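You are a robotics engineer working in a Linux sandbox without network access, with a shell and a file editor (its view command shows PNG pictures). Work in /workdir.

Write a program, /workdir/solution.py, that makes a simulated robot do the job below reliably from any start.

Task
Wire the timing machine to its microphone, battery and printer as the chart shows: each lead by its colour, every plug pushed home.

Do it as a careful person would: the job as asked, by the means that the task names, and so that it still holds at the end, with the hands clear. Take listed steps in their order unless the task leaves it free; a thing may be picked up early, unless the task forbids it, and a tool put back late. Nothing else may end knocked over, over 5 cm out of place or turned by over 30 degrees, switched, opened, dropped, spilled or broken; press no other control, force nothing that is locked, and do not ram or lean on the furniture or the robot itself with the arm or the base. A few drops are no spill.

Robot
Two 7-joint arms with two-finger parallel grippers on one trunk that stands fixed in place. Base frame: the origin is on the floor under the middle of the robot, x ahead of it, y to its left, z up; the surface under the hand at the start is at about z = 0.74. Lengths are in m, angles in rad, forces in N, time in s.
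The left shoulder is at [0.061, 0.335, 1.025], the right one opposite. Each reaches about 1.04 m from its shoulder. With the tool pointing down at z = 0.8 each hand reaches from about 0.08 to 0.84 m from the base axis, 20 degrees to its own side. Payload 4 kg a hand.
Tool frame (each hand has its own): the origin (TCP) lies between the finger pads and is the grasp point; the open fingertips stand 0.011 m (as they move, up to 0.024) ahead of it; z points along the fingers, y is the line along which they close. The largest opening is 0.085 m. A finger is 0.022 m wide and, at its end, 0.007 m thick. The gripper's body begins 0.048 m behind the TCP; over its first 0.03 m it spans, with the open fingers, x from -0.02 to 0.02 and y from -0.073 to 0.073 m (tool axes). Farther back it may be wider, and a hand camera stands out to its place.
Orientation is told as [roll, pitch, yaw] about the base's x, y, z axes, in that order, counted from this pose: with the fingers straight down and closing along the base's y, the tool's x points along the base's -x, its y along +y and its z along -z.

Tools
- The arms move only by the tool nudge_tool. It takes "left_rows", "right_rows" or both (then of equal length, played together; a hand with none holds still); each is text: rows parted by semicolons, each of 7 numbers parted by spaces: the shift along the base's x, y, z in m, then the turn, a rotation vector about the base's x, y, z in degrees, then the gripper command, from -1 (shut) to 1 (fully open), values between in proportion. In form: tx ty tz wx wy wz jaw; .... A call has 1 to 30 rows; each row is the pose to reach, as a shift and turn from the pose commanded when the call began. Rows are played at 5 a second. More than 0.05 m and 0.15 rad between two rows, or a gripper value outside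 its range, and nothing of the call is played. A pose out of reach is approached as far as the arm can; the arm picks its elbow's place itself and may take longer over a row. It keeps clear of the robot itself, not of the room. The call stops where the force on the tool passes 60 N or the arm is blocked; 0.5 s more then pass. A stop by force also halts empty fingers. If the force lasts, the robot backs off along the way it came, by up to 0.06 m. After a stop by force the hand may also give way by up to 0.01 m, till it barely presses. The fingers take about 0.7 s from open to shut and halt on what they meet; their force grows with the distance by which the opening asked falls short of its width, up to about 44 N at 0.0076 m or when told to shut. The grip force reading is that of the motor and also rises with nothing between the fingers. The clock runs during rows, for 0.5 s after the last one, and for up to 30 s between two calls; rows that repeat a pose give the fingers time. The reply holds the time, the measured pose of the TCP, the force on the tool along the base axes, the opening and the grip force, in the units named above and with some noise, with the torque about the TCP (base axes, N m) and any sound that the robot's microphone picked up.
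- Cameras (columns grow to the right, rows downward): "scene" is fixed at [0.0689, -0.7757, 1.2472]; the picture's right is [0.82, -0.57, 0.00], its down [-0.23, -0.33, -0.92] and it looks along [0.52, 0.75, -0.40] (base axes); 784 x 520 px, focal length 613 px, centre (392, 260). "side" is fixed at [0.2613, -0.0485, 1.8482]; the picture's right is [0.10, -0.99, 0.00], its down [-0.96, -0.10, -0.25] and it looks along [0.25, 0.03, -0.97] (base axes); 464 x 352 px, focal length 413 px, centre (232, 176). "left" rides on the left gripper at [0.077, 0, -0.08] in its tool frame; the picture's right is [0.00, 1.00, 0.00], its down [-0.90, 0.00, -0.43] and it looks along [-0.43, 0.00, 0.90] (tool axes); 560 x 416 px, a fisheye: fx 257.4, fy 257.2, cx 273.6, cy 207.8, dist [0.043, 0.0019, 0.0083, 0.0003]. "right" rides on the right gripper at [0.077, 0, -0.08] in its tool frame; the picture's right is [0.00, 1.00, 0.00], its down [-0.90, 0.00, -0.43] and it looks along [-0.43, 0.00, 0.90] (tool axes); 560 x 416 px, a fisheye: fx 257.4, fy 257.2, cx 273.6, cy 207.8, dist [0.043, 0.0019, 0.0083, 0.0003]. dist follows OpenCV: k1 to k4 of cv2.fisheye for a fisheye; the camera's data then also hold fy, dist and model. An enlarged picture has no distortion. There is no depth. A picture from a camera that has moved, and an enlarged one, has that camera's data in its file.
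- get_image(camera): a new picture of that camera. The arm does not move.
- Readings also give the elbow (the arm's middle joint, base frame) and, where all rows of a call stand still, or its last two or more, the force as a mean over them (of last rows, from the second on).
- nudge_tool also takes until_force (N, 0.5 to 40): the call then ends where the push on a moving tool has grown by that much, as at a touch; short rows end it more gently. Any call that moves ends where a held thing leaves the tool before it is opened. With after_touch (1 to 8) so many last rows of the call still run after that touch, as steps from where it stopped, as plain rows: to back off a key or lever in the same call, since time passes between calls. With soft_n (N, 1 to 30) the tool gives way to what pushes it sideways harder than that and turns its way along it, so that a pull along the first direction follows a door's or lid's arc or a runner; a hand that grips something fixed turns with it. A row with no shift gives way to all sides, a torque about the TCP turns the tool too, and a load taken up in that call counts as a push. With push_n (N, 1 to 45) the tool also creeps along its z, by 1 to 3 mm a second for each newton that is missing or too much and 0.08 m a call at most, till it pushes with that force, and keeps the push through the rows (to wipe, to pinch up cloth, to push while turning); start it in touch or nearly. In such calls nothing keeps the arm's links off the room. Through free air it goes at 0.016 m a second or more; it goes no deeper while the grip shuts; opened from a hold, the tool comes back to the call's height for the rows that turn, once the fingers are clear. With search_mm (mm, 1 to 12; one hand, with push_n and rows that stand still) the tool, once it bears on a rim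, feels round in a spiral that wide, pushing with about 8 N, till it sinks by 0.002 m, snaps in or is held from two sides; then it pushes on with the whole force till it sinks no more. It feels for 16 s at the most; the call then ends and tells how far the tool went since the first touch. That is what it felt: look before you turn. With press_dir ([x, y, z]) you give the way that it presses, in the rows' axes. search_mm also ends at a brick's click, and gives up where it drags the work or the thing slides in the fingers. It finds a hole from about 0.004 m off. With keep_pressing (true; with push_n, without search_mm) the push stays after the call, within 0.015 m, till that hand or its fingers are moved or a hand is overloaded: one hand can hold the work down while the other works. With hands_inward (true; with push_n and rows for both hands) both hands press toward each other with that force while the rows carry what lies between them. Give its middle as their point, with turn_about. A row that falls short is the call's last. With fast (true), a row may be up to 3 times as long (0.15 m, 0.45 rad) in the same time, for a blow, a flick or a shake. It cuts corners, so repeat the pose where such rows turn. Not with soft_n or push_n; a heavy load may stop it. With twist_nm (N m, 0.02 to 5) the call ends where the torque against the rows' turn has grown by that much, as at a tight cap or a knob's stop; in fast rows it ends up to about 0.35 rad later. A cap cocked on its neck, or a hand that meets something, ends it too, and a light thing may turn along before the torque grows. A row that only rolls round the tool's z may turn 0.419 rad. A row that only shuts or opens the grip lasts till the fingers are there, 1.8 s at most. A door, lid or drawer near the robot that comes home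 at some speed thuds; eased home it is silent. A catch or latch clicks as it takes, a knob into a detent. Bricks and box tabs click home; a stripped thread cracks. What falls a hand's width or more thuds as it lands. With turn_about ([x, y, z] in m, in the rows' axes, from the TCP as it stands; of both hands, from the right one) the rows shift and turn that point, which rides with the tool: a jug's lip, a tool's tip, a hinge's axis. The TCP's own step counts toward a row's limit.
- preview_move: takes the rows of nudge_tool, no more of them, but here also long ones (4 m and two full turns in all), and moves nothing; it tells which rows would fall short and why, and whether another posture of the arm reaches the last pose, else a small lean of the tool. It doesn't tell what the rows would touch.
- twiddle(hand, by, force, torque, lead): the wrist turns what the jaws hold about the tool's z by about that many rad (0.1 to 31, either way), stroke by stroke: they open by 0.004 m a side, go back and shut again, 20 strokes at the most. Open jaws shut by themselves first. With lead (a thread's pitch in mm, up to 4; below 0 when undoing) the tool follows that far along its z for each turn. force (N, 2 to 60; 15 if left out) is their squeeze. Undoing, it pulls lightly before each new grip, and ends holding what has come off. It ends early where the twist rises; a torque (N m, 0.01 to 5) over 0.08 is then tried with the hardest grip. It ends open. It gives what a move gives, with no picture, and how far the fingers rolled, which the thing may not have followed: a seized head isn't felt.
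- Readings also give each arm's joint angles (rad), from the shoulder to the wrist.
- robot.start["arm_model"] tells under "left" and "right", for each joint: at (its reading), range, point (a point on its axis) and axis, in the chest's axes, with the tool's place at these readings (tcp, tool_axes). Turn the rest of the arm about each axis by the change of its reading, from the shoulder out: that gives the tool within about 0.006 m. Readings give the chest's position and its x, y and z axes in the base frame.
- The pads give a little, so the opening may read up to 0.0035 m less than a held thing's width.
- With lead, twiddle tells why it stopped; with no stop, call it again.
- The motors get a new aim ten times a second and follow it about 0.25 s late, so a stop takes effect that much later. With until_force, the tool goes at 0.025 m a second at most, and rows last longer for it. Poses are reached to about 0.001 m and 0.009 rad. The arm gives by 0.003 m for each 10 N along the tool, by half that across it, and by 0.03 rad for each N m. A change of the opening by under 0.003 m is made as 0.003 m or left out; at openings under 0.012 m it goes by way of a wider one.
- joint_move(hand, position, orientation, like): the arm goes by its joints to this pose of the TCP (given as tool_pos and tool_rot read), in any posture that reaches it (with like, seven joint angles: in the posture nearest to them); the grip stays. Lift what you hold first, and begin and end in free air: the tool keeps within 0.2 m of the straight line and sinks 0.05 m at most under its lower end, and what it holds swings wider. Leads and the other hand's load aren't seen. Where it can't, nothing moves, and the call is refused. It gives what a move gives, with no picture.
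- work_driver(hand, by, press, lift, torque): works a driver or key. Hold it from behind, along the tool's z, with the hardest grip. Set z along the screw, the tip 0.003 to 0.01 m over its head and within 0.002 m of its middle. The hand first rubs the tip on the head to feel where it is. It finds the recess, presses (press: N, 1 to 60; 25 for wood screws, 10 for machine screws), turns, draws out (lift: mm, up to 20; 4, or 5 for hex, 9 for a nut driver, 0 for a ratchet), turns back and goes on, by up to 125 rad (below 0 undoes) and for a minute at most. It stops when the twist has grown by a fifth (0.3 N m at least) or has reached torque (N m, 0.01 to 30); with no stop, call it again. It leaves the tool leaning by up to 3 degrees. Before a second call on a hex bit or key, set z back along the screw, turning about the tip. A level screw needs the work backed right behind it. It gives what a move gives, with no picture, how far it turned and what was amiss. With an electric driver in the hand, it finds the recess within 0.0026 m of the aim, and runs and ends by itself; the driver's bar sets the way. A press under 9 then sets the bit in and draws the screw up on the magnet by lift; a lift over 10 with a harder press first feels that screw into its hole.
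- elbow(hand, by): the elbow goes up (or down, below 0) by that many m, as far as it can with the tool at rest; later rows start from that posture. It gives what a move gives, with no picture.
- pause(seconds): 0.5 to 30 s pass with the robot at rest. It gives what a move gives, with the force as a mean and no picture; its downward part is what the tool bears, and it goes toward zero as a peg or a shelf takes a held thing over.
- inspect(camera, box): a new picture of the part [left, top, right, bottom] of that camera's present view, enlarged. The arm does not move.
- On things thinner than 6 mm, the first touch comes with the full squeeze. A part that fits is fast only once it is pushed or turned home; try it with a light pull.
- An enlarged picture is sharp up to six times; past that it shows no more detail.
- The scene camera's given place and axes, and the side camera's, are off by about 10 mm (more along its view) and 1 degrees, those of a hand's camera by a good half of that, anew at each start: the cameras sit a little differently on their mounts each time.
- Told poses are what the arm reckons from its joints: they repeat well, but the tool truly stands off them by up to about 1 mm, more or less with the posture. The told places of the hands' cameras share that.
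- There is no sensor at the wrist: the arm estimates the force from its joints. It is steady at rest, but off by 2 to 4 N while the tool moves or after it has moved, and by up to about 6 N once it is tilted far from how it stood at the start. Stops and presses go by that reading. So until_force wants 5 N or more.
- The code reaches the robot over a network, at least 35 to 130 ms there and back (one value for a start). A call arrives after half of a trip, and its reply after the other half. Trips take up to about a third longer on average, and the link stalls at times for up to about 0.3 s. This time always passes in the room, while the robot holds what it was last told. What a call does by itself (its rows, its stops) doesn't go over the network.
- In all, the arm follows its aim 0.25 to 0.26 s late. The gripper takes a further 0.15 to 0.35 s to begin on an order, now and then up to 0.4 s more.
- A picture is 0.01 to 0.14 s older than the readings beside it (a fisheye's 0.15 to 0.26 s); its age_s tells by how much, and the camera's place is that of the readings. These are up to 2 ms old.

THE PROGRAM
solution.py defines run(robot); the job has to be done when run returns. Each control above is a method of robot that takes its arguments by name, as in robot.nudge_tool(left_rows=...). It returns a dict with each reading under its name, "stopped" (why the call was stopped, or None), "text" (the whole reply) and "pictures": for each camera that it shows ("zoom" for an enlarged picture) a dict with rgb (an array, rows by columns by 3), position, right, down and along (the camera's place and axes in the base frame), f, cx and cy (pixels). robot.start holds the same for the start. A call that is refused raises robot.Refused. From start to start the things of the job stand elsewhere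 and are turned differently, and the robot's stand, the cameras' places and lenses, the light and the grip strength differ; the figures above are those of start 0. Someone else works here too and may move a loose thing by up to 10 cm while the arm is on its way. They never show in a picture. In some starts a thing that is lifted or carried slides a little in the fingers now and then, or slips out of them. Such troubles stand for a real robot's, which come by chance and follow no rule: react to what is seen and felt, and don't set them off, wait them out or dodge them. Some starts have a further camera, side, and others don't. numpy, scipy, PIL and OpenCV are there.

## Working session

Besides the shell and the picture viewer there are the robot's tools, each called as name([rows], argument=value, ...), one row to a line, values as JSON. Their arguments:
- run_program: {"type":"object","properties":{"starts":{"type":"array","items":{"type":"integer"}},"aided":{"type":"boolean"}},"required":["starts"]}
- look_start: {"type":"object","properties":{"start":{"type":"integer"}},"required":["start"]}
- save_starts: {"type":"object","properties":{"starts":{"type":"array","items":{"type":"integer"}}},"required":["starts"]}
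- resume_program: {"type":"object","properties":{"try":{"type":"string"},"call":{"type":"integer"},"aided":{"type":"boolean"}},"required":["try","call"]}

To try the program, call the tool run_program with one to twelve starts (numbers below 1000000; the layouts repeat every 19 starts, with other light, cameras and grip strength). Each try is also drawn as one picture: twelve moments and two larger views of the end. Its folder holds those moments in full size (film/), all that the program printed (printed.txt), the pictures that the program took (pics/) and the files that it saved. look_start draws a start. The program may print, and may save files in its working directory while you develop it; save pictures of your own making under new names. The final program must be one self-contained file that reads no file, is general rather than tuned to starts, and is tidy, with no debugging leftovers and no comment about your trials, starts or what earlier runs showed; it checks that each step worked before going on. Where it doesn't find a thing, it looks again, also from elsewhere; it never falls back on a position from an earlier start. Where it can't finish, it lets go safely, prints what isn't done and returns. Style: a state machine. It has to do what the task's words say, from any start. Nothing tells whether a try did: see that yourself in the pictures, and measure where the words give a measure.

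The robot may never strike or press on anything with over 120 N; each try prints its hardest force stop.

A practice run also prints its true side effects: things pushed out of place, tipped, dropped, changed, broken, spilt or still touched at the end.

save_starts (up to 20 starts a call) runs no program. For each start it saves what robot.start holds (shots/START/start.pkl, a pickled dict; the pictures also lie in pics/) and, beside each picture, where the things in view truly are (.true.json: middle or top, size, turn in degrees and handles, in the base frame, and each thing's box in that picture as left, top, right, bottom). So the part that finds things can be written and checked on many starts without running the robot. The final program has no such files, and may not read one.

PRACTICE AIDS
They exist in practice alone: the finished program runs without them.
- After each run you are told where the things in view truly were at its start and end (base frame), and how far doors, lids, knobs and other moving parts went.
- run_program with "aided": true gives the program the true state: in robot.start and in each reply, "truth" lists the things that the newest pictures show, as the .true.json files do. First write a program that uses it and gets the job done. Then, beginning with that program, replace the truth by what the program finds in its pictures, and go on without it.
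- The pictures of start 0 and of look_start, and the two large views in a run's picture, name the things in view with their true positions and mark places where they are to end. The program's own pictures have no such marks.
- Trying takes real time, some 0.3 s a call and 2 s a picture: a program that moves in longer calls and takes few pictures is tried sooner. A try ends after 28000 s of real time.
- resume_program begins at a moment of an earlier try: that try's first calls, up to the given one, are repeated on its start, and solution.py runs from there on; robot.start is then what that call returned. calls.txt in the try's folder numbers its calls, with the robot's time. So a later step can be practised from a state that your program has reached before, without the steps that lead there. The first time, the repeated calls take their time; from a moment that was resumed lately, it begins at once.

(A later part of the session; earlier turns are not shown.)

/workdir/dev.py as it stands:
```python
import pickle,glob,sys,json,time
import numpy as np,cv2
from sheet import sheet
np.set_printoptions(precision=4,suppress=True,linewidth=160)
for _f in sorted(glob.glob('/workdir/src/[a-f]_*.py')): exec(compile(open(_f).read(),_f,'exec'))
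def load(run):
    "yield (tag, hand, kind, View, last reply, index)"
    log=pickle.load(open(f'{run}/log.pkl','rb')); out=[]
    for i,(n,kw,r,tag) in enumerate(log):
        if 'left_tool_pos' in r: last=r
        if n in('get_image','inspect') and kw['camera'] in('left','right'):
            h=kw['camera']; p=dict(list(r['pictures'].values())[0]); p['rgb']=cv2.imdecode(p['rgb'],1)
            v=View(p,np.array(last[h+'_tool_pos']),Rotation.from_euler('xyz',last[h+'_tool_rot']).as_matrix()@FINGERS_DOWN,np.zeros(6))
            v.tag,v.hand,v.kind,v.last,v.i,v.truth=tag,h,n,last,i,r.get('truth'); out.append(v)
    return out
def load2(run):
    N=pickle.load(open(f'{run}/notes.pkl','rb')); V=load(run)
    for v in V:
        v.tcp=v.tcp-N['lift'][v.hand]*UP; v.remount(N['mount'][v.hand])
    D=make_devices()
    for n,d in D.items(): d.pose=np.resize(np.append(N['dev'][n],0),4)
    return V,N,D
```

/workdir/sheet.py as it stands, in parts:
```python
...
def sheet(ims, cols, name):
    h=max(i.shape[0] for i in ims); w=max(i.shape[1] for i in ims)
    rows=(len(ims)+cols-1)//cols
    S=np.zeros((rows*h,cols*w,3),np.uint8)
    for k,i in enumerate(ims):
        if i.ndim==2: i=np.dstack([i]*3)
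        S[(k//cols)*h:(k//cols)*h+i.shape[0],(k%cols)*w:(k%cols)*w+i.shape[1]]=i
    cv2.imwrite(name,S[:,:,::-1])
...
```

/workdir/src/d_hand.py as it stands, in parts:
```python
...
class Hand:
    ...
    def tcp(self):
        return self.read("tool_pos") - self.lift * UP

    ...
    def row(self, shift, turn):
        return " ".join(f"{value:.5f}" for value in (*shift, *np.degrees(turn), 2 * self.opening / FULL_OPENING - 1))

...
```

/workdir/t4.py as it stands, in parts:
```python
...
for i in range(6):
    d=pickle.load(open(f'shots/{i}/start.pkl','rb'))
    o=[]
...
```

```bash
cd /workdir && cat > flt.sh <<'EOF'
#!/bin/sh
grep -v "survey\|^[0-9]* search\|== \(CARRY\|AIM\|PUSH\|RELEASE\|VERIFY\|BRACE\|CHOOSE\|GRASP\|PRESS\|SWAP\)\|np.float\|loose\|unloaded\|touch\|unreachable\|^left\|^right\|placed\|carried\|descend\| locate \|press view\|sleeve gap" $1 | sed 's/stopped in row.*/STOP/' | cut -c1-150
EOF
chmod +x flt.sh; ls -l --time-style=full-iso runs/010_start*/dbg.txt; ./flt.sh runs/010_start1/dbg.txt | grep "INSPECT\|drive\|entry\|pushed\|examine\|SEARCH\|brace \|NO \|free" | cut -c1-125 | awk '!/brace False/' | head -120
```

```text
-rw-r--r-- 1 agent agent 41050 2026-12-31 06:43:27.984086684 +0000 runs/010_start0/dbg.txt
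-rw-r--r-- 1 agent agent 47158 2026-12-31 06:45:48.550195514 +0000 runs/010_start1/dbg.txt
-rw-r--r-- 1 agent agent 53411 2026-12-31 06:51:46.276683880 +0000 runs/010_start3/dbg.txt
-rw-r--r-- 1 agent agent 44722 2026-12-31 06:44:11.448167302 +0000 runs/010_start6/dbg.txt
78 == INSPECT red 0 right
88 == INSPECT yellow 1 right
113 brace True [0.643 0.226 0.907] [ 0.105 -0.091 -0.99 ] [-0.75   0.647 -0.139] [-0.64   0.252 -0.033] [-3.86  1.86 17.  ]
119 entry 4.3 [ 0.123 -0.186] [-0.342  1.664 -0.55 ] None
120   drive 20 left 9.1 [16.628  0.409 -0.2  ] [ 2.364  1.98  -0.9  ] [-5.2  2.7 27.6] False STOP
121   drive 28 left -3.0 [28.718  0.679 -0.3  ] [-1.217 -1.574 -0.7  ] [-3.9  1.6 27.3] True STOP
121 pushed 32.4 [ 0.821 -1.064] [-1.217 -1.574 -0.7  ] STOP
134 examine yellow 1 [ 0.522  0.054 -0.102] [0.005 0.014] 1.0000 [ 0.331 -1.516]
134 == INSPECT yellow 0 left
152 NO BRACE
158 entry 4.3 [ 0.058 -0.295] [0.087 0.743 0.97 ] None
159 pushed 13.9 [0.119 0.22 ] [-3.549  0.848  2.73 ] STOP
167 examine yellow 0 [-15.636  -0.164   0.035] [0.009 0.006] 1.0000 [ 0.34  -1.466]
184 examine yellow 0 [-15.638  -0.346  -0.019] [0.014 0.008] 1.0000 [ 0.341 -1.461]
189 NO BRACE
193 examine yellow 0 [-15.82   -0.34   -0.021] [0.015 0.008] 1.0000 [ 0.34  -1.471]
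198 NO BRACE
202 examine yellow 0 [-15.83   -0.33   -0.011] [0.014 0.009] 1.0000 [ 0.34 -1.46]
202 == INSPECT blue 0 left
220 NO BRACE
225 entry 2.1 [-0.049  0.336] [-0.488 -0.967 -0.32 ] STOP
226 pushed 5.4 [0.089 0.236] [-1.551  0.899  0.78 ] STOP
234 examine blue 0 [-7.662 -1.132 -0.066] [ 0.087 -0.01 ] 0.9846 [-0.335  0.488]
246 brace True [0.574 0.396 0.835] [ 0.252 -0.699 -0.669] [-0.701 -0.608  0.372] [ 0.111  0.376 -3.787] [-6.24 -0.55 21.73]
253   drive 20 left 3.6 [ 4.068  4.231 -0.7  ] [19.248  3.86  -2.81 ] [-6.09  0.38 27.26] False None
254   drive 28 left -1.0 [ 8.682  3.876 -0.2  ] [ 0.407  2.954 -1.41 ] [-2.9  0.3 28.7] False STOP
255   drive 36 left -2.9 [10.578  4.036 -0.3  ] [25.409 15.291 -7.66 ] [-1.14  0.24 27.6 ] False None
256   drive 42 left -13.4 [21.044  5.268 -1.   ] [25.314 15.148 -6.12 ] [ 4.33  3.4  26.48] False None
269 examine blue 0 [-4.131 -0.826  0.012] [ 0.07  -0.035] 0.9764 [-0.377  0.503]
281 brace True [0.586 0.396 0.835] [ 0.252 -0.699 -0.669] [-0.702 -0.608  0.372] [-0.661  0.226 -4.087] [-6.67 -1.25 22.65]
288   drive 20 left 2.9 [ 1.232  4.341 -0.7  ] [ 5.007  1.697 -0.79 ] [-7.3 -1.5 28.7] False STOP
289   drive 28 left 2.6 [ 1.548  4.624 -0.3  ] [ 4.561  2.722 -1.99 ] [-7.4 -1.1 28.9] False STOP
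290   drive 36 left -0.6 [ 4.686  5.259 -0.1  ] [ 1.349  0.689 -0.99 ] [-4.6  1.3 26. ] False STOP
291   drive 42 left -7.4 [11.483  6.9   -0.9  ] [27.972 13.984 -7.67 ] [ 0.47  2.37 26.28] False None
304 examine blue 0 [-4.148 -0.745 -0.036] [ 0.074 -0.041] 0.9531 [-0.386  0.507]
316 brace True [0.593 0.398 0.835] [ 0.254 -0.699 -0.669] [-0.7   -0.61   0.372] [-0.249  0.544 -3.887] [-6.35 -1.12 21.96]
323   drive 20 left 2.9 [ 1.289  4.812 -1.1  ] [ 1.12   3.331 -0.61 ] [-8.2 -0.7 28.1] False STOP
324   drive 28 left 2.8 [ 1.313  5.111 -1.   ] [ 2.906  3.087 -0.21 ] [-8.7 -0.6 28. ] False STOP
325   drive 36 left -0.2 [ 4.3    6.075 -0.9  ] [ 2.687  4.108 -0.61 ] [-4.6  0.  28.1] False STOP
326   drive 42 left -9.3 [13.439  7.449 -1.7  ] [26.952 15.072 -7.14 ] [ 2.23  2.6  26.51] False None
339 examine blue 0 [-4.435 -0.663 -0.042] [ 0.072 -0.012] 0.9690 [-0.383  0.505]
339 == INSPECT blue 1 left
371 entry 2.9 [-0.224 -0.334] [1.433 0.522 0.19 ] None
372 pushed 8.1 [-0.104  0.022] [ 8.438 -0.185 -1.18 ] None
380 examine blue 1 [-5.18  -0.239 -0.19 ] [ 0.004 -0.021] 1.0000 [-0.389  0.509]
395 examine blue 1 [-4.861  0.04  -0.134] [-0.005 -0.014] 1.0000 [-0.394  0.51 ]
410 examine blue 1 [-4.938  0.173 -0.101] [-0.008 -0.009] 1.0000 [-0.387  0.507]
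425 examine blue 1 [-5.177  0.164 -0.159] [-0.012 -0.015] 1.0000 [-0.387  0.505]
425 == INSPECT red 1 left
448 brace True [ 0.668 -0.075  0.836] [ 0.051  0.129 -0.99 ] [-0.877 -0.469 -0.107] [ 0.237  0.166 -0.637] [-6.93 -3.29 20.81
451 entry 2.6 [-0.584  0.587] [ 4.625 -0.105 -2.72 ] None
452   drive 20 left 0.2 [ 7.194  0.309 -0.3  ] [ 4.041 -0.663 -1.94 ] [-8.5 -4.1 27.9] True STOP
452 pushed 9.6 [-0.257  0.069] [ 4.041 -0.663 -1.94 ] STOP
463 examine red 1 [0.339 0.038 0.04 ] [0.01  0.012] 1.0000 [ 1.263 -0.18 ]
463 == INSPECT red 0 left
495 entry 2.2 [ 0.317 -0.055] [ 2.802 -0.98  -2.52 ] None
496 pushed 4.9 [0.346 0.022] [10.347 -1.924 -3.64 ] None
504 examine red 0 [-4.731  0.093 -0.036] [-0.004  0.001] 1.0000 [ 1.256 -0.202]
519 examine red 0 [-4.729  0.041 -0.031] [-0.003  0.002] 1.0000 [ 1.255 -0.201]
527 brace True [0.632 0.075 0.909] [ 0.126  0.282 -0.951] [-0.884 -0.404 -0.237] [-0.251  0.281 -1.191] [-5.61 -4.26 20.04]
534   drive 20 left 2.7 [ 2.021 -2.089 -2.1  ] [ 2.182 -0.075 -1.64 ] [-6.7 -5.3 27.6] False STOP
535   drive 28 left 1.7 [ 3.063 -2.785 -3.4  ] [ 3.967 -1.44  -3.64 ] [-6.6 -5.4 27.6] False STOP
536   drive 36 left -0.7 [ 5.412 -5.706 -7.2  ] [30.805 -2.663 -2.92 ] [-5.82 -4.9  27.07] False None
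537   drive 42 left -1.5 [ 6.192 -7.082 -7.9  ] [31.191 -3.963 -1.51 ] [-5.76 -4.88 27.05] False None
548 examine red 0 [-2.685 -0.813 -0.019] [ 0.144 -0.008] 0.4095 [ 0.872 -0.133]
582 == INSPECT white 0 left
615 entry 1.8 [-0.741 -0.021] [ 5.146 -1.575 -1.06 ] None
616 pushed 3.6 [-0.576 -0.121] [ 2.498 -1.323  0.65 ] STOP
624 examine white 0 [-2.459 -1.525  0.088] [-0.118  0.047] 0.4646 [ 0.162 -0.123]
639 examine white 0 [-2.715 -1.59   0.093] [-0.123  0.027] 0.4683 [ 0.163 -0.121]
654 examine white 0 [-2.665 -1.636  0.091] [-0.121  0.035] 0.4803 [ 0.165 -0.124]
669 examine white 0 [-2.776 -1.702  0.12 ] [-0.121  0.04 ] 0.4882 [ 0.166 -0.123]
669 == INSPECT white 1 left
692 brace True [ 0.654 -0.214  0.859] [ 0.124  0.062 -0.99 ] [-0.885 -0.444 -0.139] [-0.215 -0.207 -0.469] [-8.13 -3.   17.75
698 entry 1.0 [-0.642  0.12 ] [ 5.26  -0.174  0.57 ] None
699 SEARCH 8.3 [6.706 0.286] time_s: 1077.0
700   drive 20 left 0.5 [ 0.2 -0.1  0.1] [ 0.642 -1.779 -0.34 ] [-6.2 -1.1 27.2] False STOP
701   drive 28 left -4.1 [ 4.8   -0.294  0.4  ] [ 22.574 -11.513  -6.75 ] [-5.19 -1.26 26.62] True None
701 pushed 12.7 [6.539 0.282] [ 22.574 -11.513  -6.75 ] None
714 examine white 1 [-0.578 -0.085 -0.016] [ 0.014 -0.024] 1.0000 [ 0.17  -0.134]
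714 == INSPECT green 0 right
743 entry 2.5 [-0.178 -0.265] [5.2   0.769 0.53 ] None
744 pushed 4.6 [-0.171 -0.169] [11.188  3.012 -1.01 ] None
752 examine green 0 [-5.231 -0.169 -0.047] [-0.006  0.005] 1.0000 [-0.541 -0.688]
769 examine green 0 [-5.133 -0.173 -0.042] [-0.004  0.008] 1.0000 [-0.554 -0.7  ]
784 examine green 0 [-5.21   0.006 -0.026] [-0.004  0.01 ] 1.0000 [-0.548 -0.701]
799 examine green 0 [-5.066 -0.11  -0.028] [-0.003  0.01 ] 1.0000 [-0.541 -0.696]
799 == INSPECT green 1 left
838 entry 2.8 [0.256 0.495] [ 3.651  0.418 -1.6  ] None
839 pushed 5.1 [0.111 0.611] [ 7.315 -2.771 -3.12 ] None
849 examine green 1 [-3.806 -0.097 -0.03 ] [-0.006 -0.002] 1.0000 [-0.543 -0.695]
857 brace True [ 0.656 -0.159  0.861] [ 0.16  -0.442 -0.883] [-0.834  0.418 -0.36 ] [-1.197 -0.618 -0.894] [-6.25  5.64 19.45
864   drive 20 left -1.0 [ 4.829 -0.286 -0.7  ] [19.423  2.431 -3.62 ] [-4.87  6.06 25.63] False STOP
865   drive 28 left -1.3 [ 5.128 -0.266 -0.4  ] [ 3.987  0.481 -2.05 ] [-5.4  6.2 26.7] False STOP
866   drive 36 left -8.0 [11.812 -1.333 -0.7  ] [30.562  4.652 -7.52 ] [-1.6   4.15 27.04] False None
877 examine green 1 [-2.219 -0.204  0.037] [0.019 0.038] 1.0000 [-0.501 -0.669]
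892 examine green 1 [-2.486 -0.508 -0.029] [0.016 0.036] 1.0000 [-0.499 -0.67 ]
907 examine green 1 [-2.144 -0.082 -0.036] [0.014 0.034] 1.0000 [-0.504 -0.671]
909 == INSPECT red 0 left
914 free [ 0.587  0.121  0.746  0.444 -0.   ] [0.554 0.132 0.746 0.3   0.   ] 20
915 free by [0.537 0.101 0.746] 0.2344 0.0140 0.0000
926 == INSPECT red 0 left
959 entry 2.3 [-0.008  0.164] [ 5.402 -0.923 -0.83 ] None
960 pushed 4.7 [0.047 0.377] [11.363 -1.424 -2.29 ] None
968 examine red 0 [-4.973 -0.084 -0.037] [ 0.002 -0.004] 1.0000 [ 1.27  -0.203]
983 examine red 0 [-4.545 -0.016 -0.02 ] [ 0.005 -0.001] 1.0000 [ 1.262 -0.203]
986 examine yellow 0 [-16.066  -0.506  -0.062] [0.009 0.009] 1.0000 [ 0.341 -1.477]
987 examine blue 0 [-5.    -0.772 -0.114] [ 0.072 -0.014] 0.9612 [-0.364  0.5  ]
990 examine yellow 1 [ 0.845 -0.024 -0.117] [-0.002  0.007] 1.0000 [ 0.33  -1.516]
991 examine blue 1 [-5.547  0.254 -0.186] [-0.054 -0.003] 1.0000 [-0.37   0.502]
992 examine red 0 [-4.801 -0.396 -0.02 ] [ 0.007 -0.002] 1.0000 [ 1.273 -0.202]
993 examine white 0 [-6.45   0.205 -0.027] [-0.001  0.001] 0.1575 [ 0.156 -0.127]
996 examine red 1 [ 0.199 -0.204  0.032] [0.001 0.018] 1.0000 [ 1.248 -0.184]
997 examine green 0 [-5.997 -0.465 -0.034] [0.015 0.028] 1.0000 [-0.523 -0.688]
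1002 examine white 1 [-0.618  0.35  -0.002] [-0.053  0.009] 1.0000 [ 0.166 -0.126]
1003 examine green 1 [-2.137  0.052 -0.041] [0.013 0.034] 1.0000 [-0.505 -0.672]
```

```bash
cd /workdir && ls shots/3 shots/3/pics; python - <<'EOF'
import json,glob
seen={}
for f in sorted(glob.glob('shots/*/pics/*.true.json')):
    d=json.load(open(f))
    L=d if isinstance(d,list) else d.get('things',d)
    for t in L:
        n=t.get('name')
        if n not in seen: seen[n]=(f,t)
for n,(f,t) in seen.items(): print(n,f,t)
EOF
python - <<'EOF'
import sys; sys.path.insert(0,'/workdir')
from dev import *
V=load('/workdir/runs/010_start3')
for v in V[:40]: print(v.i,v.tag,v.hand,v.rgb.shape,v.tcp.round(3))
EOF
```

```text
shots/3:
pics
start.pkl

shots/3/pics:
000_left.json
000_left.png
000_left.true.json
000_right.json
000_right.png
000_right.true.json
000_scene.json
000_scene.png
000_scene.true.json
000_side.json
000_side.png
000_side.true.json
yellow lead shots/0/pics/000_left.true.json {'name': 'yellow lead', 'centre': [0.413, 0.278, 0.743], 'corners': [[0.365, 0.253, 0.742], [0.487, 0.233, 0.746], [0.49, 0.317, 0.746], [0.363, 0.309, 0.742]], 'top_z': 0.747, 'box': [291, 91, 342, 166]}
yellow plug shots/0/pics/000_left.true.json {'name': 'yellow plug', 'centre': [0.522, 0.316, 0.746], 'size': [0.013, 0.013, 0.068], 'yaw': -92.0, 'tilt': 90, 'foot_top_z': [0.74, 0.753], 'box': [330, 164, 339, 197]}
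blue lead shots/0/pics/000_left.true.json {'name': 'blue lead', 'centre': [0.414, 0.135, 0.743], 'corners': [[0.351, 0.121, 0.742], [0.485, 0.076, 0.746], [0.503, 0.158, 0.746], [0.365, 0.174, 0.742]], 'top_z': 0.747, 'box': [212, 89, 267, 172]}
blue plug shots/0/pics/000_left.true.json {'name': 'blue plug', 'centre': [0.526, 0.153, 0.746], 'size': [0.015, 0.013, 0.051], 'yaw': -103.0, 'tilt': 90, 'foot_top_z': [0.74, 0.753], 'box': [248, 171, 258, 196]}
red lead shots/0/pics/000_left.true.json {'name': 'red lead', 'centre': [0.422, -0.05, 0.743], 'corners': [[0.361, -0.04, 0.742], [0.375, -0.091, 0.742], [0.513, -0.069, 0.746], [0.49, 0.012, 0.746]], 'top_z': 0.746, 'box': [123, 97, 187, 178]}
red plug shots/0/pics/000_left.true.json {'name': 'red plug', 'centre': [0.511, 0.018, 0.746], 'size': [0.011, 0.011, 0.048], 'yaw': -74.0, 'tilt': 90, 'foot_top_z': [0.74, 0.751], 'box': [180, 165, 192, 187]}
white lead shots/0/pics/000_left.true.json {'name': 'white lead', 'centre': [0.43, -0.166, 0.743], 'corners': [[0.374, -0.195, 0.742], [0.51, -0.212, 0.745], [0.515, -0.128, 0.745], [0.38, -0.134, 0.742]], 'top_z': 0.745, 'box': [83, 108, 132, 181]}
white plug shots/0/pics/000_left.true.json {'name': 'white plug', 'centre': [0.536, -0.129, 0.745], 'size': [0.016, 0.01, 0.047], 'yaw': -93.0, 'tilt': 90, 'foot_top_z': [0.74, 0.75], 'box': [122, 179, 132, 199]}
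green lead shots/0/pics/000_left.true.json {'name': 'green lead', 'centre': [0.357, -0.309, 0.742], 'corners': [[0.301, -0.289, 0.74], [0.309, -0.349, 0.741], [0.446, -0.335, 0.746], [0.431, -0.252, 0.746]], 'top_z': 0.746, 'box': [28, 80, 84, 159]}
green plug shots/0/pics/000_left.true.json {'name': 'green plug', 'centre': [0.452, -0.248, 0.746], 'size': [0.011, 0.011, 0.048], 'yaw': -80.0, 'tilt': 90, 'foot_top_z': [0.74, 0.751], 'box': [72, 145, 83, 167]}
battery pack shots/0/pics/000_left.true.json {'name': 'battery pack', 'centre': [0.714, -0.152, 0.775], 'size': [0.112, 0.12, 0.07], 'yaw': -84.0, 'tilt': 0, 'foot_top_z': [0.74, 0.81], 'box': [97, 231, 154, 287]}
microphone stand shots/1/pics/000_left.true.json {'name': 'microphone stand', 'centre': [0.615, 0.337, 0.797], 'size': [0.112, 0.112, 0.114], 'yaw': -92.0, 'tilt': 0, 'foot_top_z': [0.74, 0.854], 'box': [256, 197, 324, 267]}
timing machine shots/11/pics/000_left.true.json {'name': 'timing machine', 'centre': [0.612, 0.132, 0.811], 'size': [0.204, 0.11, 0.142], 'yaw': -95.0, 'tilt': 0, 'foot_top_z': [0.74, 0.882], 'box': [77, 169, 238, 291]}
strip printer shots/3/pics/000_left.true.json {'name': 'strip printer', 'centre': [0.667, -0.138, 0.787], 'size': [0.112, 0.12, 0.094], 'yaw': -96.0, 'tilt': 0, 'foot_top_z': [0.74, 0.834], 'box': [82, 231, 139, 293]}
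6 PREPARE  left (560, 560, 3) [0.42 0.12 0.95]
8 PREPARE  left (560, 560, 3) [0.44 0.3  0.95]
12 PREPARE  right (560, 560, 3) [ 0.42  -0.2    0.951]
15 PREPARE  right (560, 560, 3) [0.524 0.2   0.929]
18 PREPARE  right (560, 560, 3) [0.546 0.13  0.94 ]
21 PREPARE  right (560, 560, 3) [0.515 0.177 0.94 ]
26 PREPARE  right (560, 560, 3) [0.549 0.267 0.938]
29 PREPARE  right (560, 560, 3) [0.567 0.199 0.93 ]
32 PREPARE  right (560, 560, 3) [0.46 0.2  0.93]
34 PREPARE  right (560, 560, 3) [ 0.537 -0.005  0.93 ]
36 PREPARE  right (560, 560, 3) [ 0.52  -0.13   0.929]
41 PREPARE  left (560, 560, 3) [0.524 0.201 0.93 ]
44 PREPARE  left (560, 560, 3) [0.543 0.128 0.939]
47 PREPARE  left (560, 560, 3) [0.514 0.176 0.94 ]
50 PREPARE  left (560, 560, 3) [0.551 0.2   0.93 ]
53 PREPARE  left (560, 560, 3) [0.509 0.225 0.94 ]
56 PREPARE  left (560, 560, 3) [0.543 0.271 0.939]
59 PREPARE  left (560, 560, 3) [0.565 0.198 0.93 ]
62 PREPARE  left (560, 560, 3) [0.457 0.201 0.93 ]
64 PREPARE  left (560, 560, 3) [0.525 0.378 0.93 ]
66 SCAN  left (560, 560, 3) [0.54  0.386 0.983]
68 SCAN  left (560, 560, 3) [0.558 0.196 0.983]
70 SCAN  left (560, 560, 3) [ 0.546 -0.004  0.982]
72 INSPECT green left (560, 560, 3) [ 0.53  -0.006  0.931]
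75 INSPECT green left (560, 560, 3) [ 0.616 -0.06   0.93 ]
76 INSPECT green left (560, 560, 3) [ 0.616 -0.06   0.93 ]
81 GRASP green left (560, 560, 3) [ 0.541 -0.087  0.793]
86 GRASP green left (560, 560, 3) [ 0.54  -0.086  0.767]
98 AIM green left (560, 560, 3) [ 0.571 -0.022  0.802]
111 VERIFY green left (560, 560, 3) [ 0.531 -0.002  0.93 ]
112 VERIFY green left (560, 560, 3) [ 0.531 -0.002  0.93 ]
132 VERIFY green left (560, 560, 3) [ 0.532 -0.003  0.929]
133 VERIFY green left (560, 560, 3) [ 0.532 -0.003  0.929]
153 VERIFY green left (560, 560, 3) [ 0.532 -0.002  0.93 ]
154 VERIFY green left (560, 560, 3) [ 0.532 -0.002  0.93 ]
174 VERIFY green left (560, 560, 3) [ 0.532 -0.002  0.93 ]
175 VERIFY green left (560, 560, 3) [ 0.532 -0.002  0.93 ]
177 INSPECT green left (560, 560, 3) [ 0.514 -0.13   0.929]
180 INSPECT green left (560, 560, 3) [ 0.585 -0.15   0.929]
181 INSPECT green left (560, 560, 3) [ 0.585 -0.15   0.929]
```

```bash
cd /workdir && python - <<'EOF'
from dev import *
V=load('/workdir/runs/010_start3')
ims=[v.rgb for v in V if v.i in (8,64,66,68,6,12)]
sheet(ims,3,'v/a.png')
D=[pickle.load(open(f'shots/{i}/start.pkl','rb')) for i in range(19)]
ims=[]
for i,d in enumerate(D):
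    if 'side' in d['pictures']:
        im=d['pictures']['side']['rgb'].copy(); cv2.putText(im,str(i),(10,30),0,1,(255,0,0),2); ims.append(im)
print(len(ims)); sheet(ims,4,'v/b.png')
EOF
```

```text
19
```

View /workdir/v/a.png

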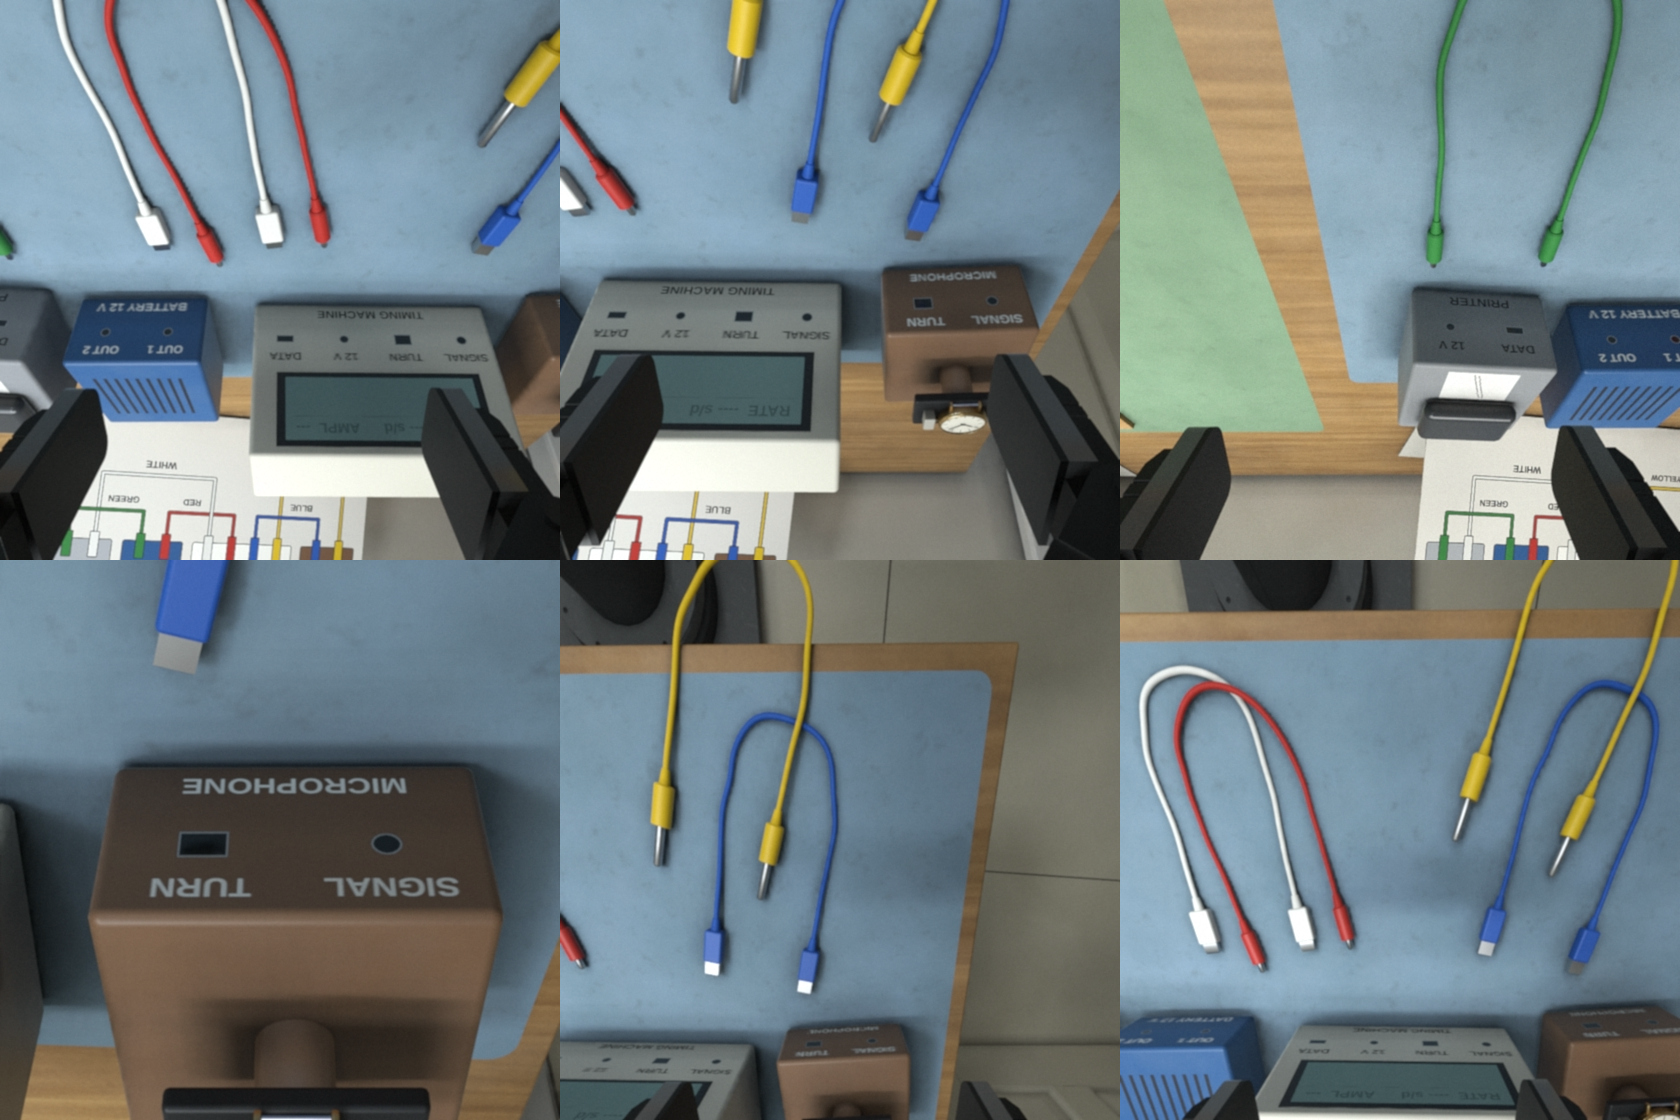

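View /workdir/v/b.png

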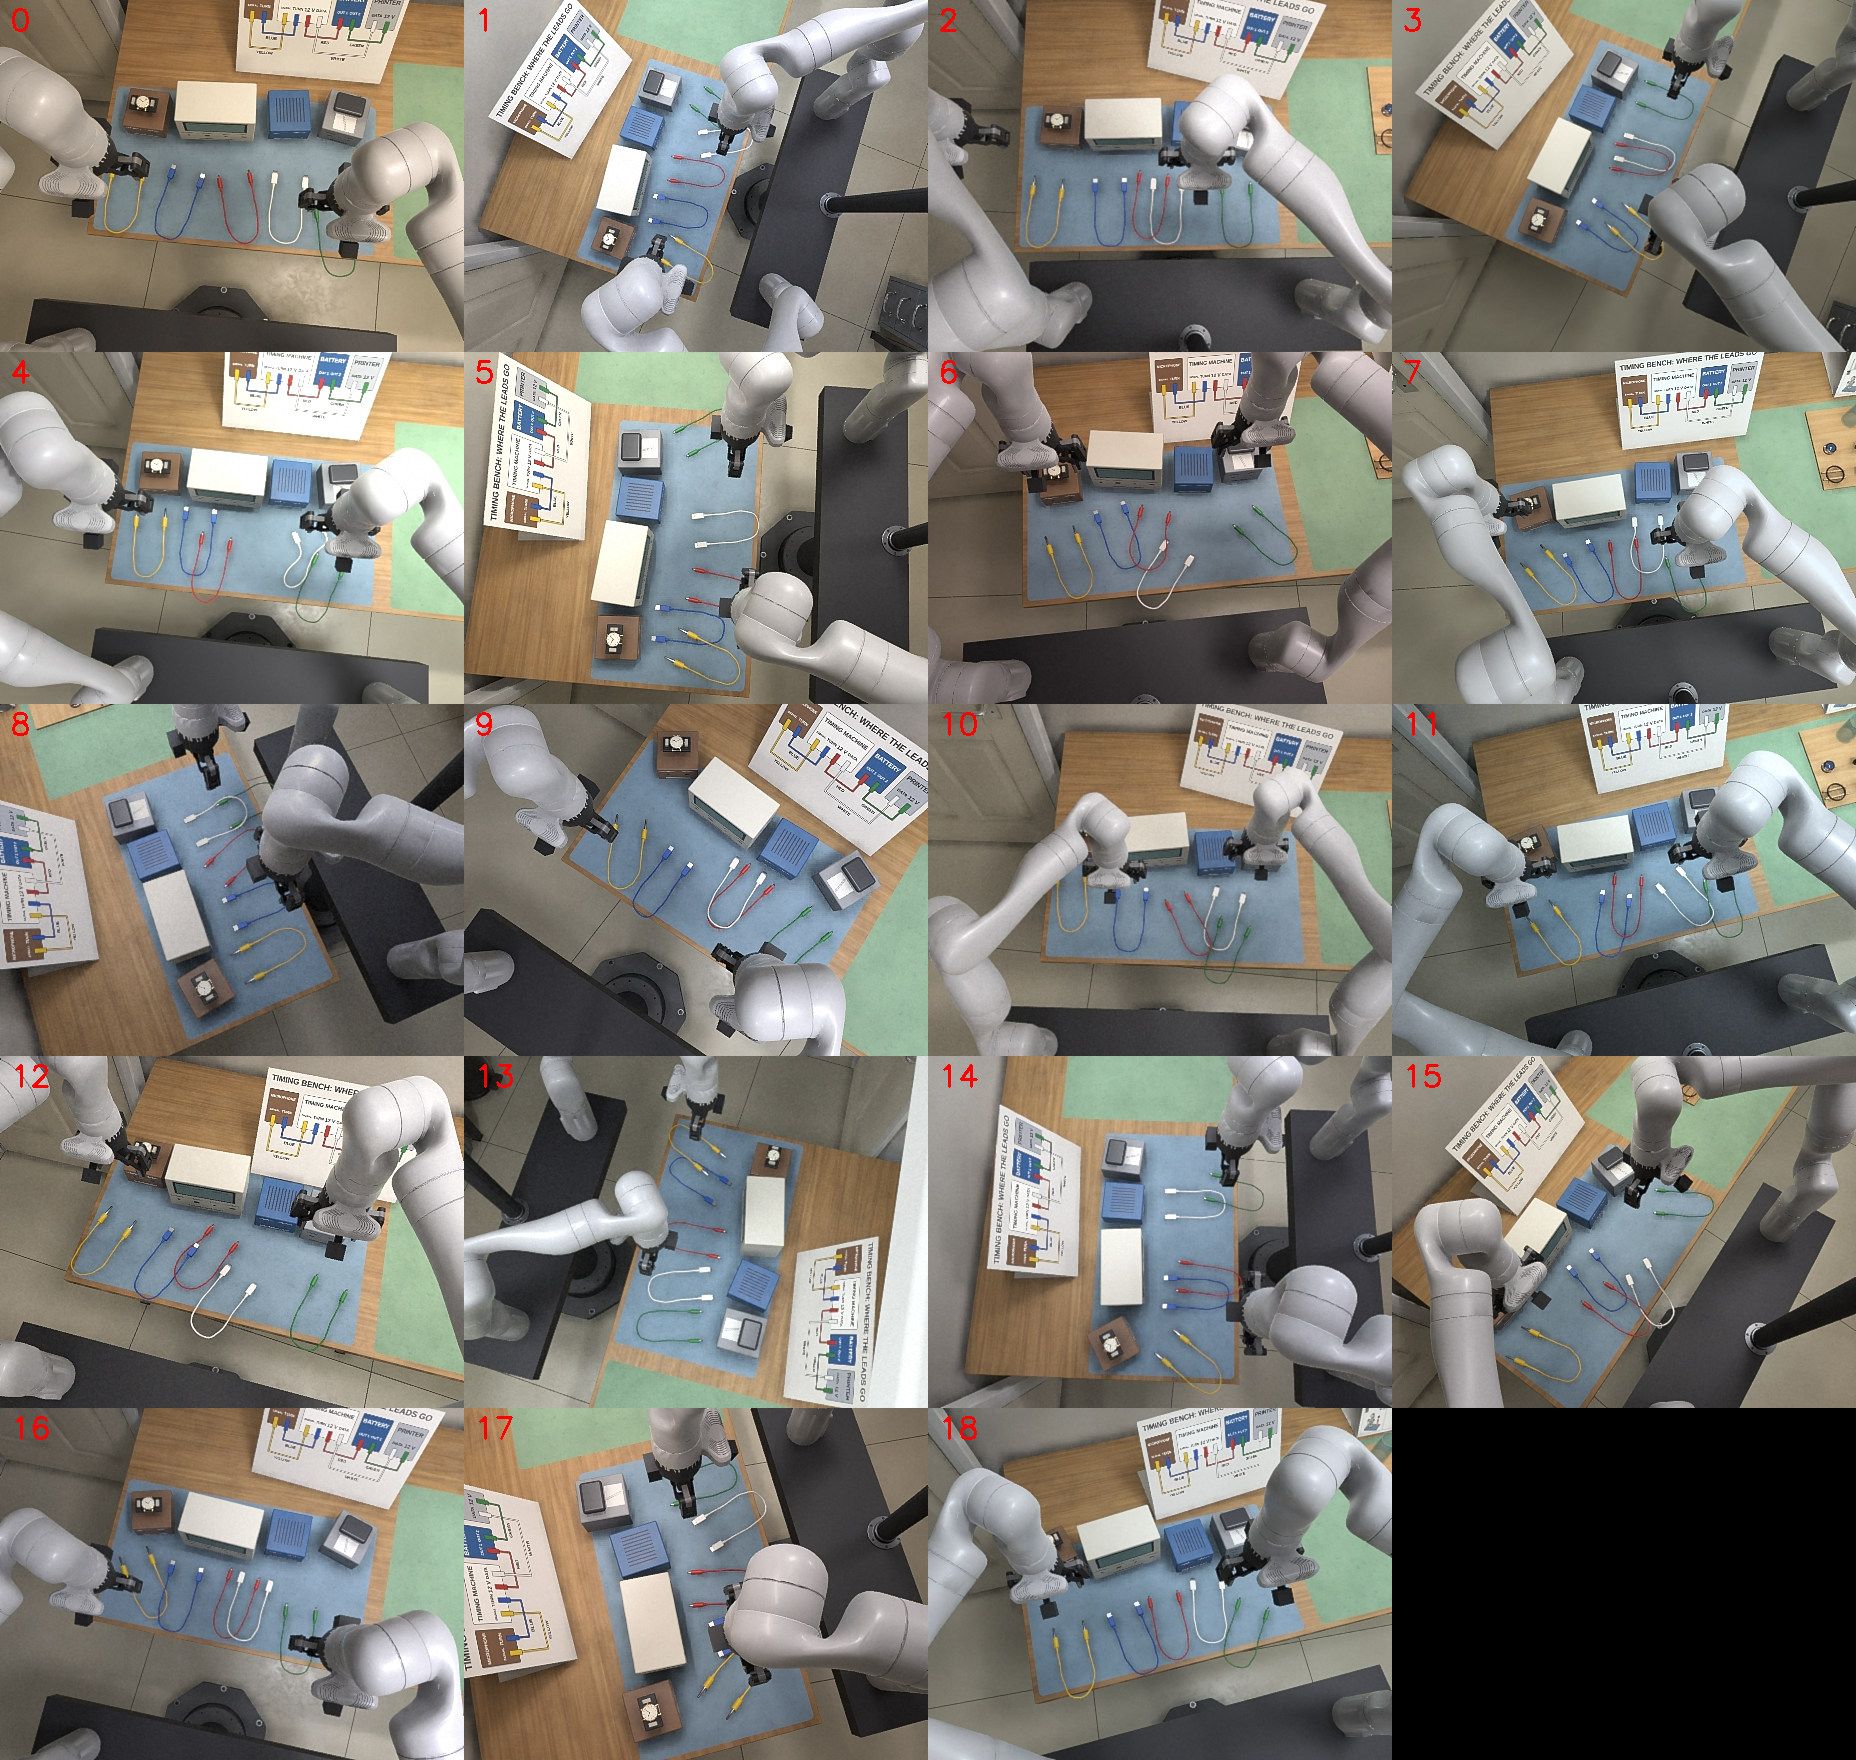

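```bash
cd /workdir && cat > lg.py <<'EOF'
import pickle,sys,numpy as np
np.set_printoptions(precision=4,suppress=True,linewidth=200)
log=pickle.load(open(sys.argv[1]+'/log.pkl','rb'))
a,b=int(sys.argv[2]),int(sys.argv[3]); hs=sys.argv[4:] or ['left','right']
for i in range(a,b+1):
    n,kw,r,tag=log[i]
    if 'left_tool_pos' not in r: print(i,n,str(r.get('text',''))[:200].replace('\n',' ') if n=='preview_move' else ''); continue
    o={k:v for k,v in kw.items() if 'rows' not in k}
    s=' | '.join('%s %s %s F%s g%.4f'%(h[0],np.array(r[h+'_tool_pos']),np.array(r[h+'_tool_rot']),np.array(r.get(h+'_mean force',r[h+'_contact_force'])).round(1),r[h+'_finger_gap']) for h in hs)
    print(i,'%.1f'%r['time_s'],''.join(k[0].upper() for k in kw if 'rows' in k),o,s,r.get('heard') or '', 'STOP' if r.get('stopped') else '')
EOF
python lg.py runs/010_start1 244 258; python lg.py runs/010_start1 854 867
```

```text
244 335.2 L {'until_force': 12} l [0.5733 0.3964 0.8426] [-0.765  0.381  0.717] F[-0.8 -1.4  0. ] g0.0000 | r [0.4996 0.2985 0.8239] [ 0.29  -0.427 -0.064] F[-1.8  0.   0.3] g0.0187  
245 337.7 L {'until_force': 9} l [0.5744 0.3957 0.8311] [-0.769  0.379  0.716] F[-1.8 -0.6  7. ] g0.0000 | r [0.4996 0.2985 0.8243] [ 0.29  -0.427 -0.064] F[-1.9 -0.   0.3] g0.0187  
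246 338.9 L {'push_n': 28, 'press_dir': [0.0, 0.0, -1.0], 'keep_pressing': True} l [0.5741 0.3959 0.8309] [-0.783  0.375  0.71 ] F[-6.2 -0.6 21.7] g0.0000 | r [0.4992 0.2983 0.8246] [ 0.29  -0.427 -0.064] F[-1.9 -0.   0.3] g0.0187  
247 inspect 
248 340.9 R {} l [0.5741 0.3959 0.8309] [-0.785  0.374  0.71 ] F[-7.   0.4 28. ] g0.0000 | r [0.5004 0.2975 0.8232] [ 0.29  -0.417 -0.157] F[-2.  -0.5 -1.2] g0.0187  
249 342.9 R {'until_force': 9} l [0.5741 0.3959 0.8309] [-0.785  0.374  0.71 ] F[-6.9  0.3 28. ] g0.0000 | r [0.4991 0.3032 0.8066] [ 0.286 -0.424 -0.15 ] F[-0.7 -0.  -0.3] g0.0187  
250 344.9 R {'until_force': 7} l [0.5741 0.3959 0.8309] [-0.785  0.374  0.71 ] F[-6.9  0.3 28. ] g0.0000 | r [0.4999 0.3039 0.7999] [ 0.29  -0.415 -0.152] F[-3.   0.  -0.3] g0.0187  
251 346.6 R {} l [0.5741 0.3959 0.8309] [-0.785  0.374  0.71 ] F[-6.9  0.3 28. ] g0.0000 | r [0.4996 0.3047 0.8003] [ 0.29  -0.417 -0.152] F[-3.1  0.8 -0.9] g0.0032  
252 348.6 R {} l [0.5741 0.3959 0.8309] [-0.785  0.374  0.71 ] F[-7.   0.3 28. ] g0.0000 | r [0.4998 0.3082 0.8001] [ 0.284 -0.419 -0.147] F[-3.4 -0.5 -1.6] g0.0032  
253 351.8 R {'until_force': np.float64(19.616320259349223)} l [0.5741 0.3958 0.8309] [-0.785  0.372  0.71 ] F[-6.1  0.4 27.3] g0.0000 | r [0.504  0.3123 0.7994] [ 0.279 -0.4   -0.131] F[-22.4  -3.2   2.5] g0.0035  
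254 353.6 R {'until_force': np.float64(8.752401709576361)} l [0.5764 0.3963 0.8306] [-0.787  0.37   0.716] F[-2.9  0.3 28.7] g0.0000 | r [0.5086 0.3118 0.7999] [ 0.274 -0.398 -0.129] F[-3.5 -2.9  1.1] g0.0027  STOP
255 356.9 R {'until_force': np.float64(35.59317913755955)} l [0.5764 0.3963 0.8306] [-0.787  0.368  0.712] F[-1.1  0.2 27.6] g0.0000 | r [0.5105 0.3119 0.7998] [ 0.256 -0.372 -0.107] F[-28.9 -14.4   7.4] g0.0032  
256 359.1 R {'until_force': np.float64(16.590624238210445)} l [0.5796 0.3987 0.8307] [-0.789  0.36   0.721] F[ 4.3  3.4 26.5] g0.0000 | r [0.521  0.3128 0.7991] [ 0.256 -0.368 -0.106] F[-28.8 -14.3   5.8] g0.0032  
257 360.9 R {} l [0.5796 0.3988 0.8307] [-0.789  0.361  0.719] F[ 3.8  3.5 27.4] g0.0000 | r [0.5208 0.3126 0.799 ] [ 0.266 -0.381 -0.113] F[-17.9  -7.    2.2] g0.0032  
258 362.5 R {} l [0.5796 0.3988 0.8307] [-0.789  0.361  0.719] F[ 3.7  3.4 27.5] g0.0000 | r [0.5223 0.3153 0.7998] [ 0.271 -0.38  -0.118] F[-14.6  -1.6   1.9] g0.0255  
854 1315.4 L {} l [ 0.6568 -0.1589  0.9298] [-0.327 -0.366 -0.464] F[ 0.4 -0.4 -0.4] g0.0000 | r [ 0.5262 -0.2067  0.8264] [ 0.    -0.264 -0.072] F[-1.4 -1.3 -0.6] g0.0185  
855 1318.5 L {'until_force': 12} l [ 0.656  -0.1591  0.8693] [-0.335 -0.365 -0.461] F[-0.1  1.   0.9] g0.0000 | r [ 0.5262 -0.2065  0.8264] [ 0.    -0.264 -0.072] F[-1.4 -1.3 -0.7] g0.0185  
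856 1321.3 L {'until_force': 9} l [ 0.6549 -0.1601  0.8604] [-0.329 -0.379 -0.463] F[-1.5  0.8  8.2] g0.0000 | r [ 0.5261 -0.2065  0.8265] [ 0.    -0.264 -0.072] F[-1.4 -1.4 -0.7] g0.0185  
857 1322.5 L {'push_n': 28, 'press_dir': [0.0, 0.0, -1.0], 'keep_pressing': True} l [ 0.6549 -0.1599  0.8604] [-0.334 -0.384 -0.463] F[-6.2  5.6 19.4] g0.0000 | r [ 0.5257 -0.2065  0.827 ] [ 0.    -0.264 -0.072] F[-1.4 -1.4 -0.7] g0.0185  
858 inspect 
859 1323.7 R {} l [ 0.6549 -0.1599  0.8604] [-0.335 -0.384 -0.463] F[-8.1  7.5 26.6] g0.0000 | r [ 0.527  -0.2067  0.8272] [ 0.002 -0.257 -0.063] F[-1.5 -0.5 -1.1] g0.0185  
860 1325.9 R {'until_force': 9} l [ 0.6549 -0.1599  0.8604] [-0.335 -0.384 -0.463] F[-8.1  7.5 26.6] g0.0000 | r [ 0.5259 -0.2061  0.8066] [-0.002 -0.265 -0.061] F[-2.2 -0.1  0.6] g0.0185  
861 1327.7 R {'until_force': 7} l [ 0.6549 -0.1599  0.8604] [-0.335 -0.384 -0.463] F[-8.2  7.5 26.6] g0.0000 | r [ 0.5264 -0.2074  0.8011] [ 0.    -0.259 -0.071] F[-1.8  0.1 -0.6] g0.0185  
862 1329.2 R {} l [ 0.6549 -0.1599  0.8604] [-0.335 -0.384 -0.463] F[-8.1  7.5 26.6] g0.0000 | r [ 0.5262 -0.2072  0.8011] [ 0.    -0.259 -0.071] F[-1.9 -0.2 -0.9] g0.0032  
863 1331.2 R {} l [ 0.6549 -0.1599  0.8604] [-0.335 -0.384 -0.463] F[-8.1  7.5 26.6] g0.0000 | r [ 0.5262 -0.2074  0.8007] [ 0.    -0.26  -0.063] F[-4.4  1.  -0.3] g0.0032  
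864 1333.8 R {'until_force': np.float64(17.327549599013118)} l [ 0.6566 -0.1603  0.8604] [-0.335 -0.391 -0.46 ] F[-4.9  6.1 25.6] g0.0000 | r [ 0.531 -0.208  0.8  ] [-0.004 -0.236 -0.059] F[-21.3  -1.    3.1] g0.0035  STOP
865 1335.3 R {'until_force': np.float64(8.577199383416371)} l [ 0.6566 -0.1603  0.8604] [-0.335 -0.391 -0.46 ] F[-5.4  6.2 26.7] g0.0000 | r [ 0.5313 -0.208   0.8003] [-0.007 -0.227 -0.056] F[-5.8 -0.1  1.5] g0.0032  STOP
866 1338.5 R {'until_force': np.float64(32.01287453144953)} l [ 0.6585 -0.1606  0.8602] [-0.337 -0.394 -0.459] F[-1.6  4.2 27. ] g0.0000 | r [ 0.5379 -0.2095  0.8   ] [-0.014 -0.196 -0.051] F[-32.6  -2.5   7. ] g0.0035  
867 1340.4 R {} l [ 0.6585 -0.1607  0.8602] [-0.337 -0.393 -0.459] F[-2.5  4.8 27.7] g0.0000 | r [ 0.5373 -0.2094  0.7998] [-0.01  -0.22  -0.056] F[-9.6 -1.5  1.8] g0.0032  
```

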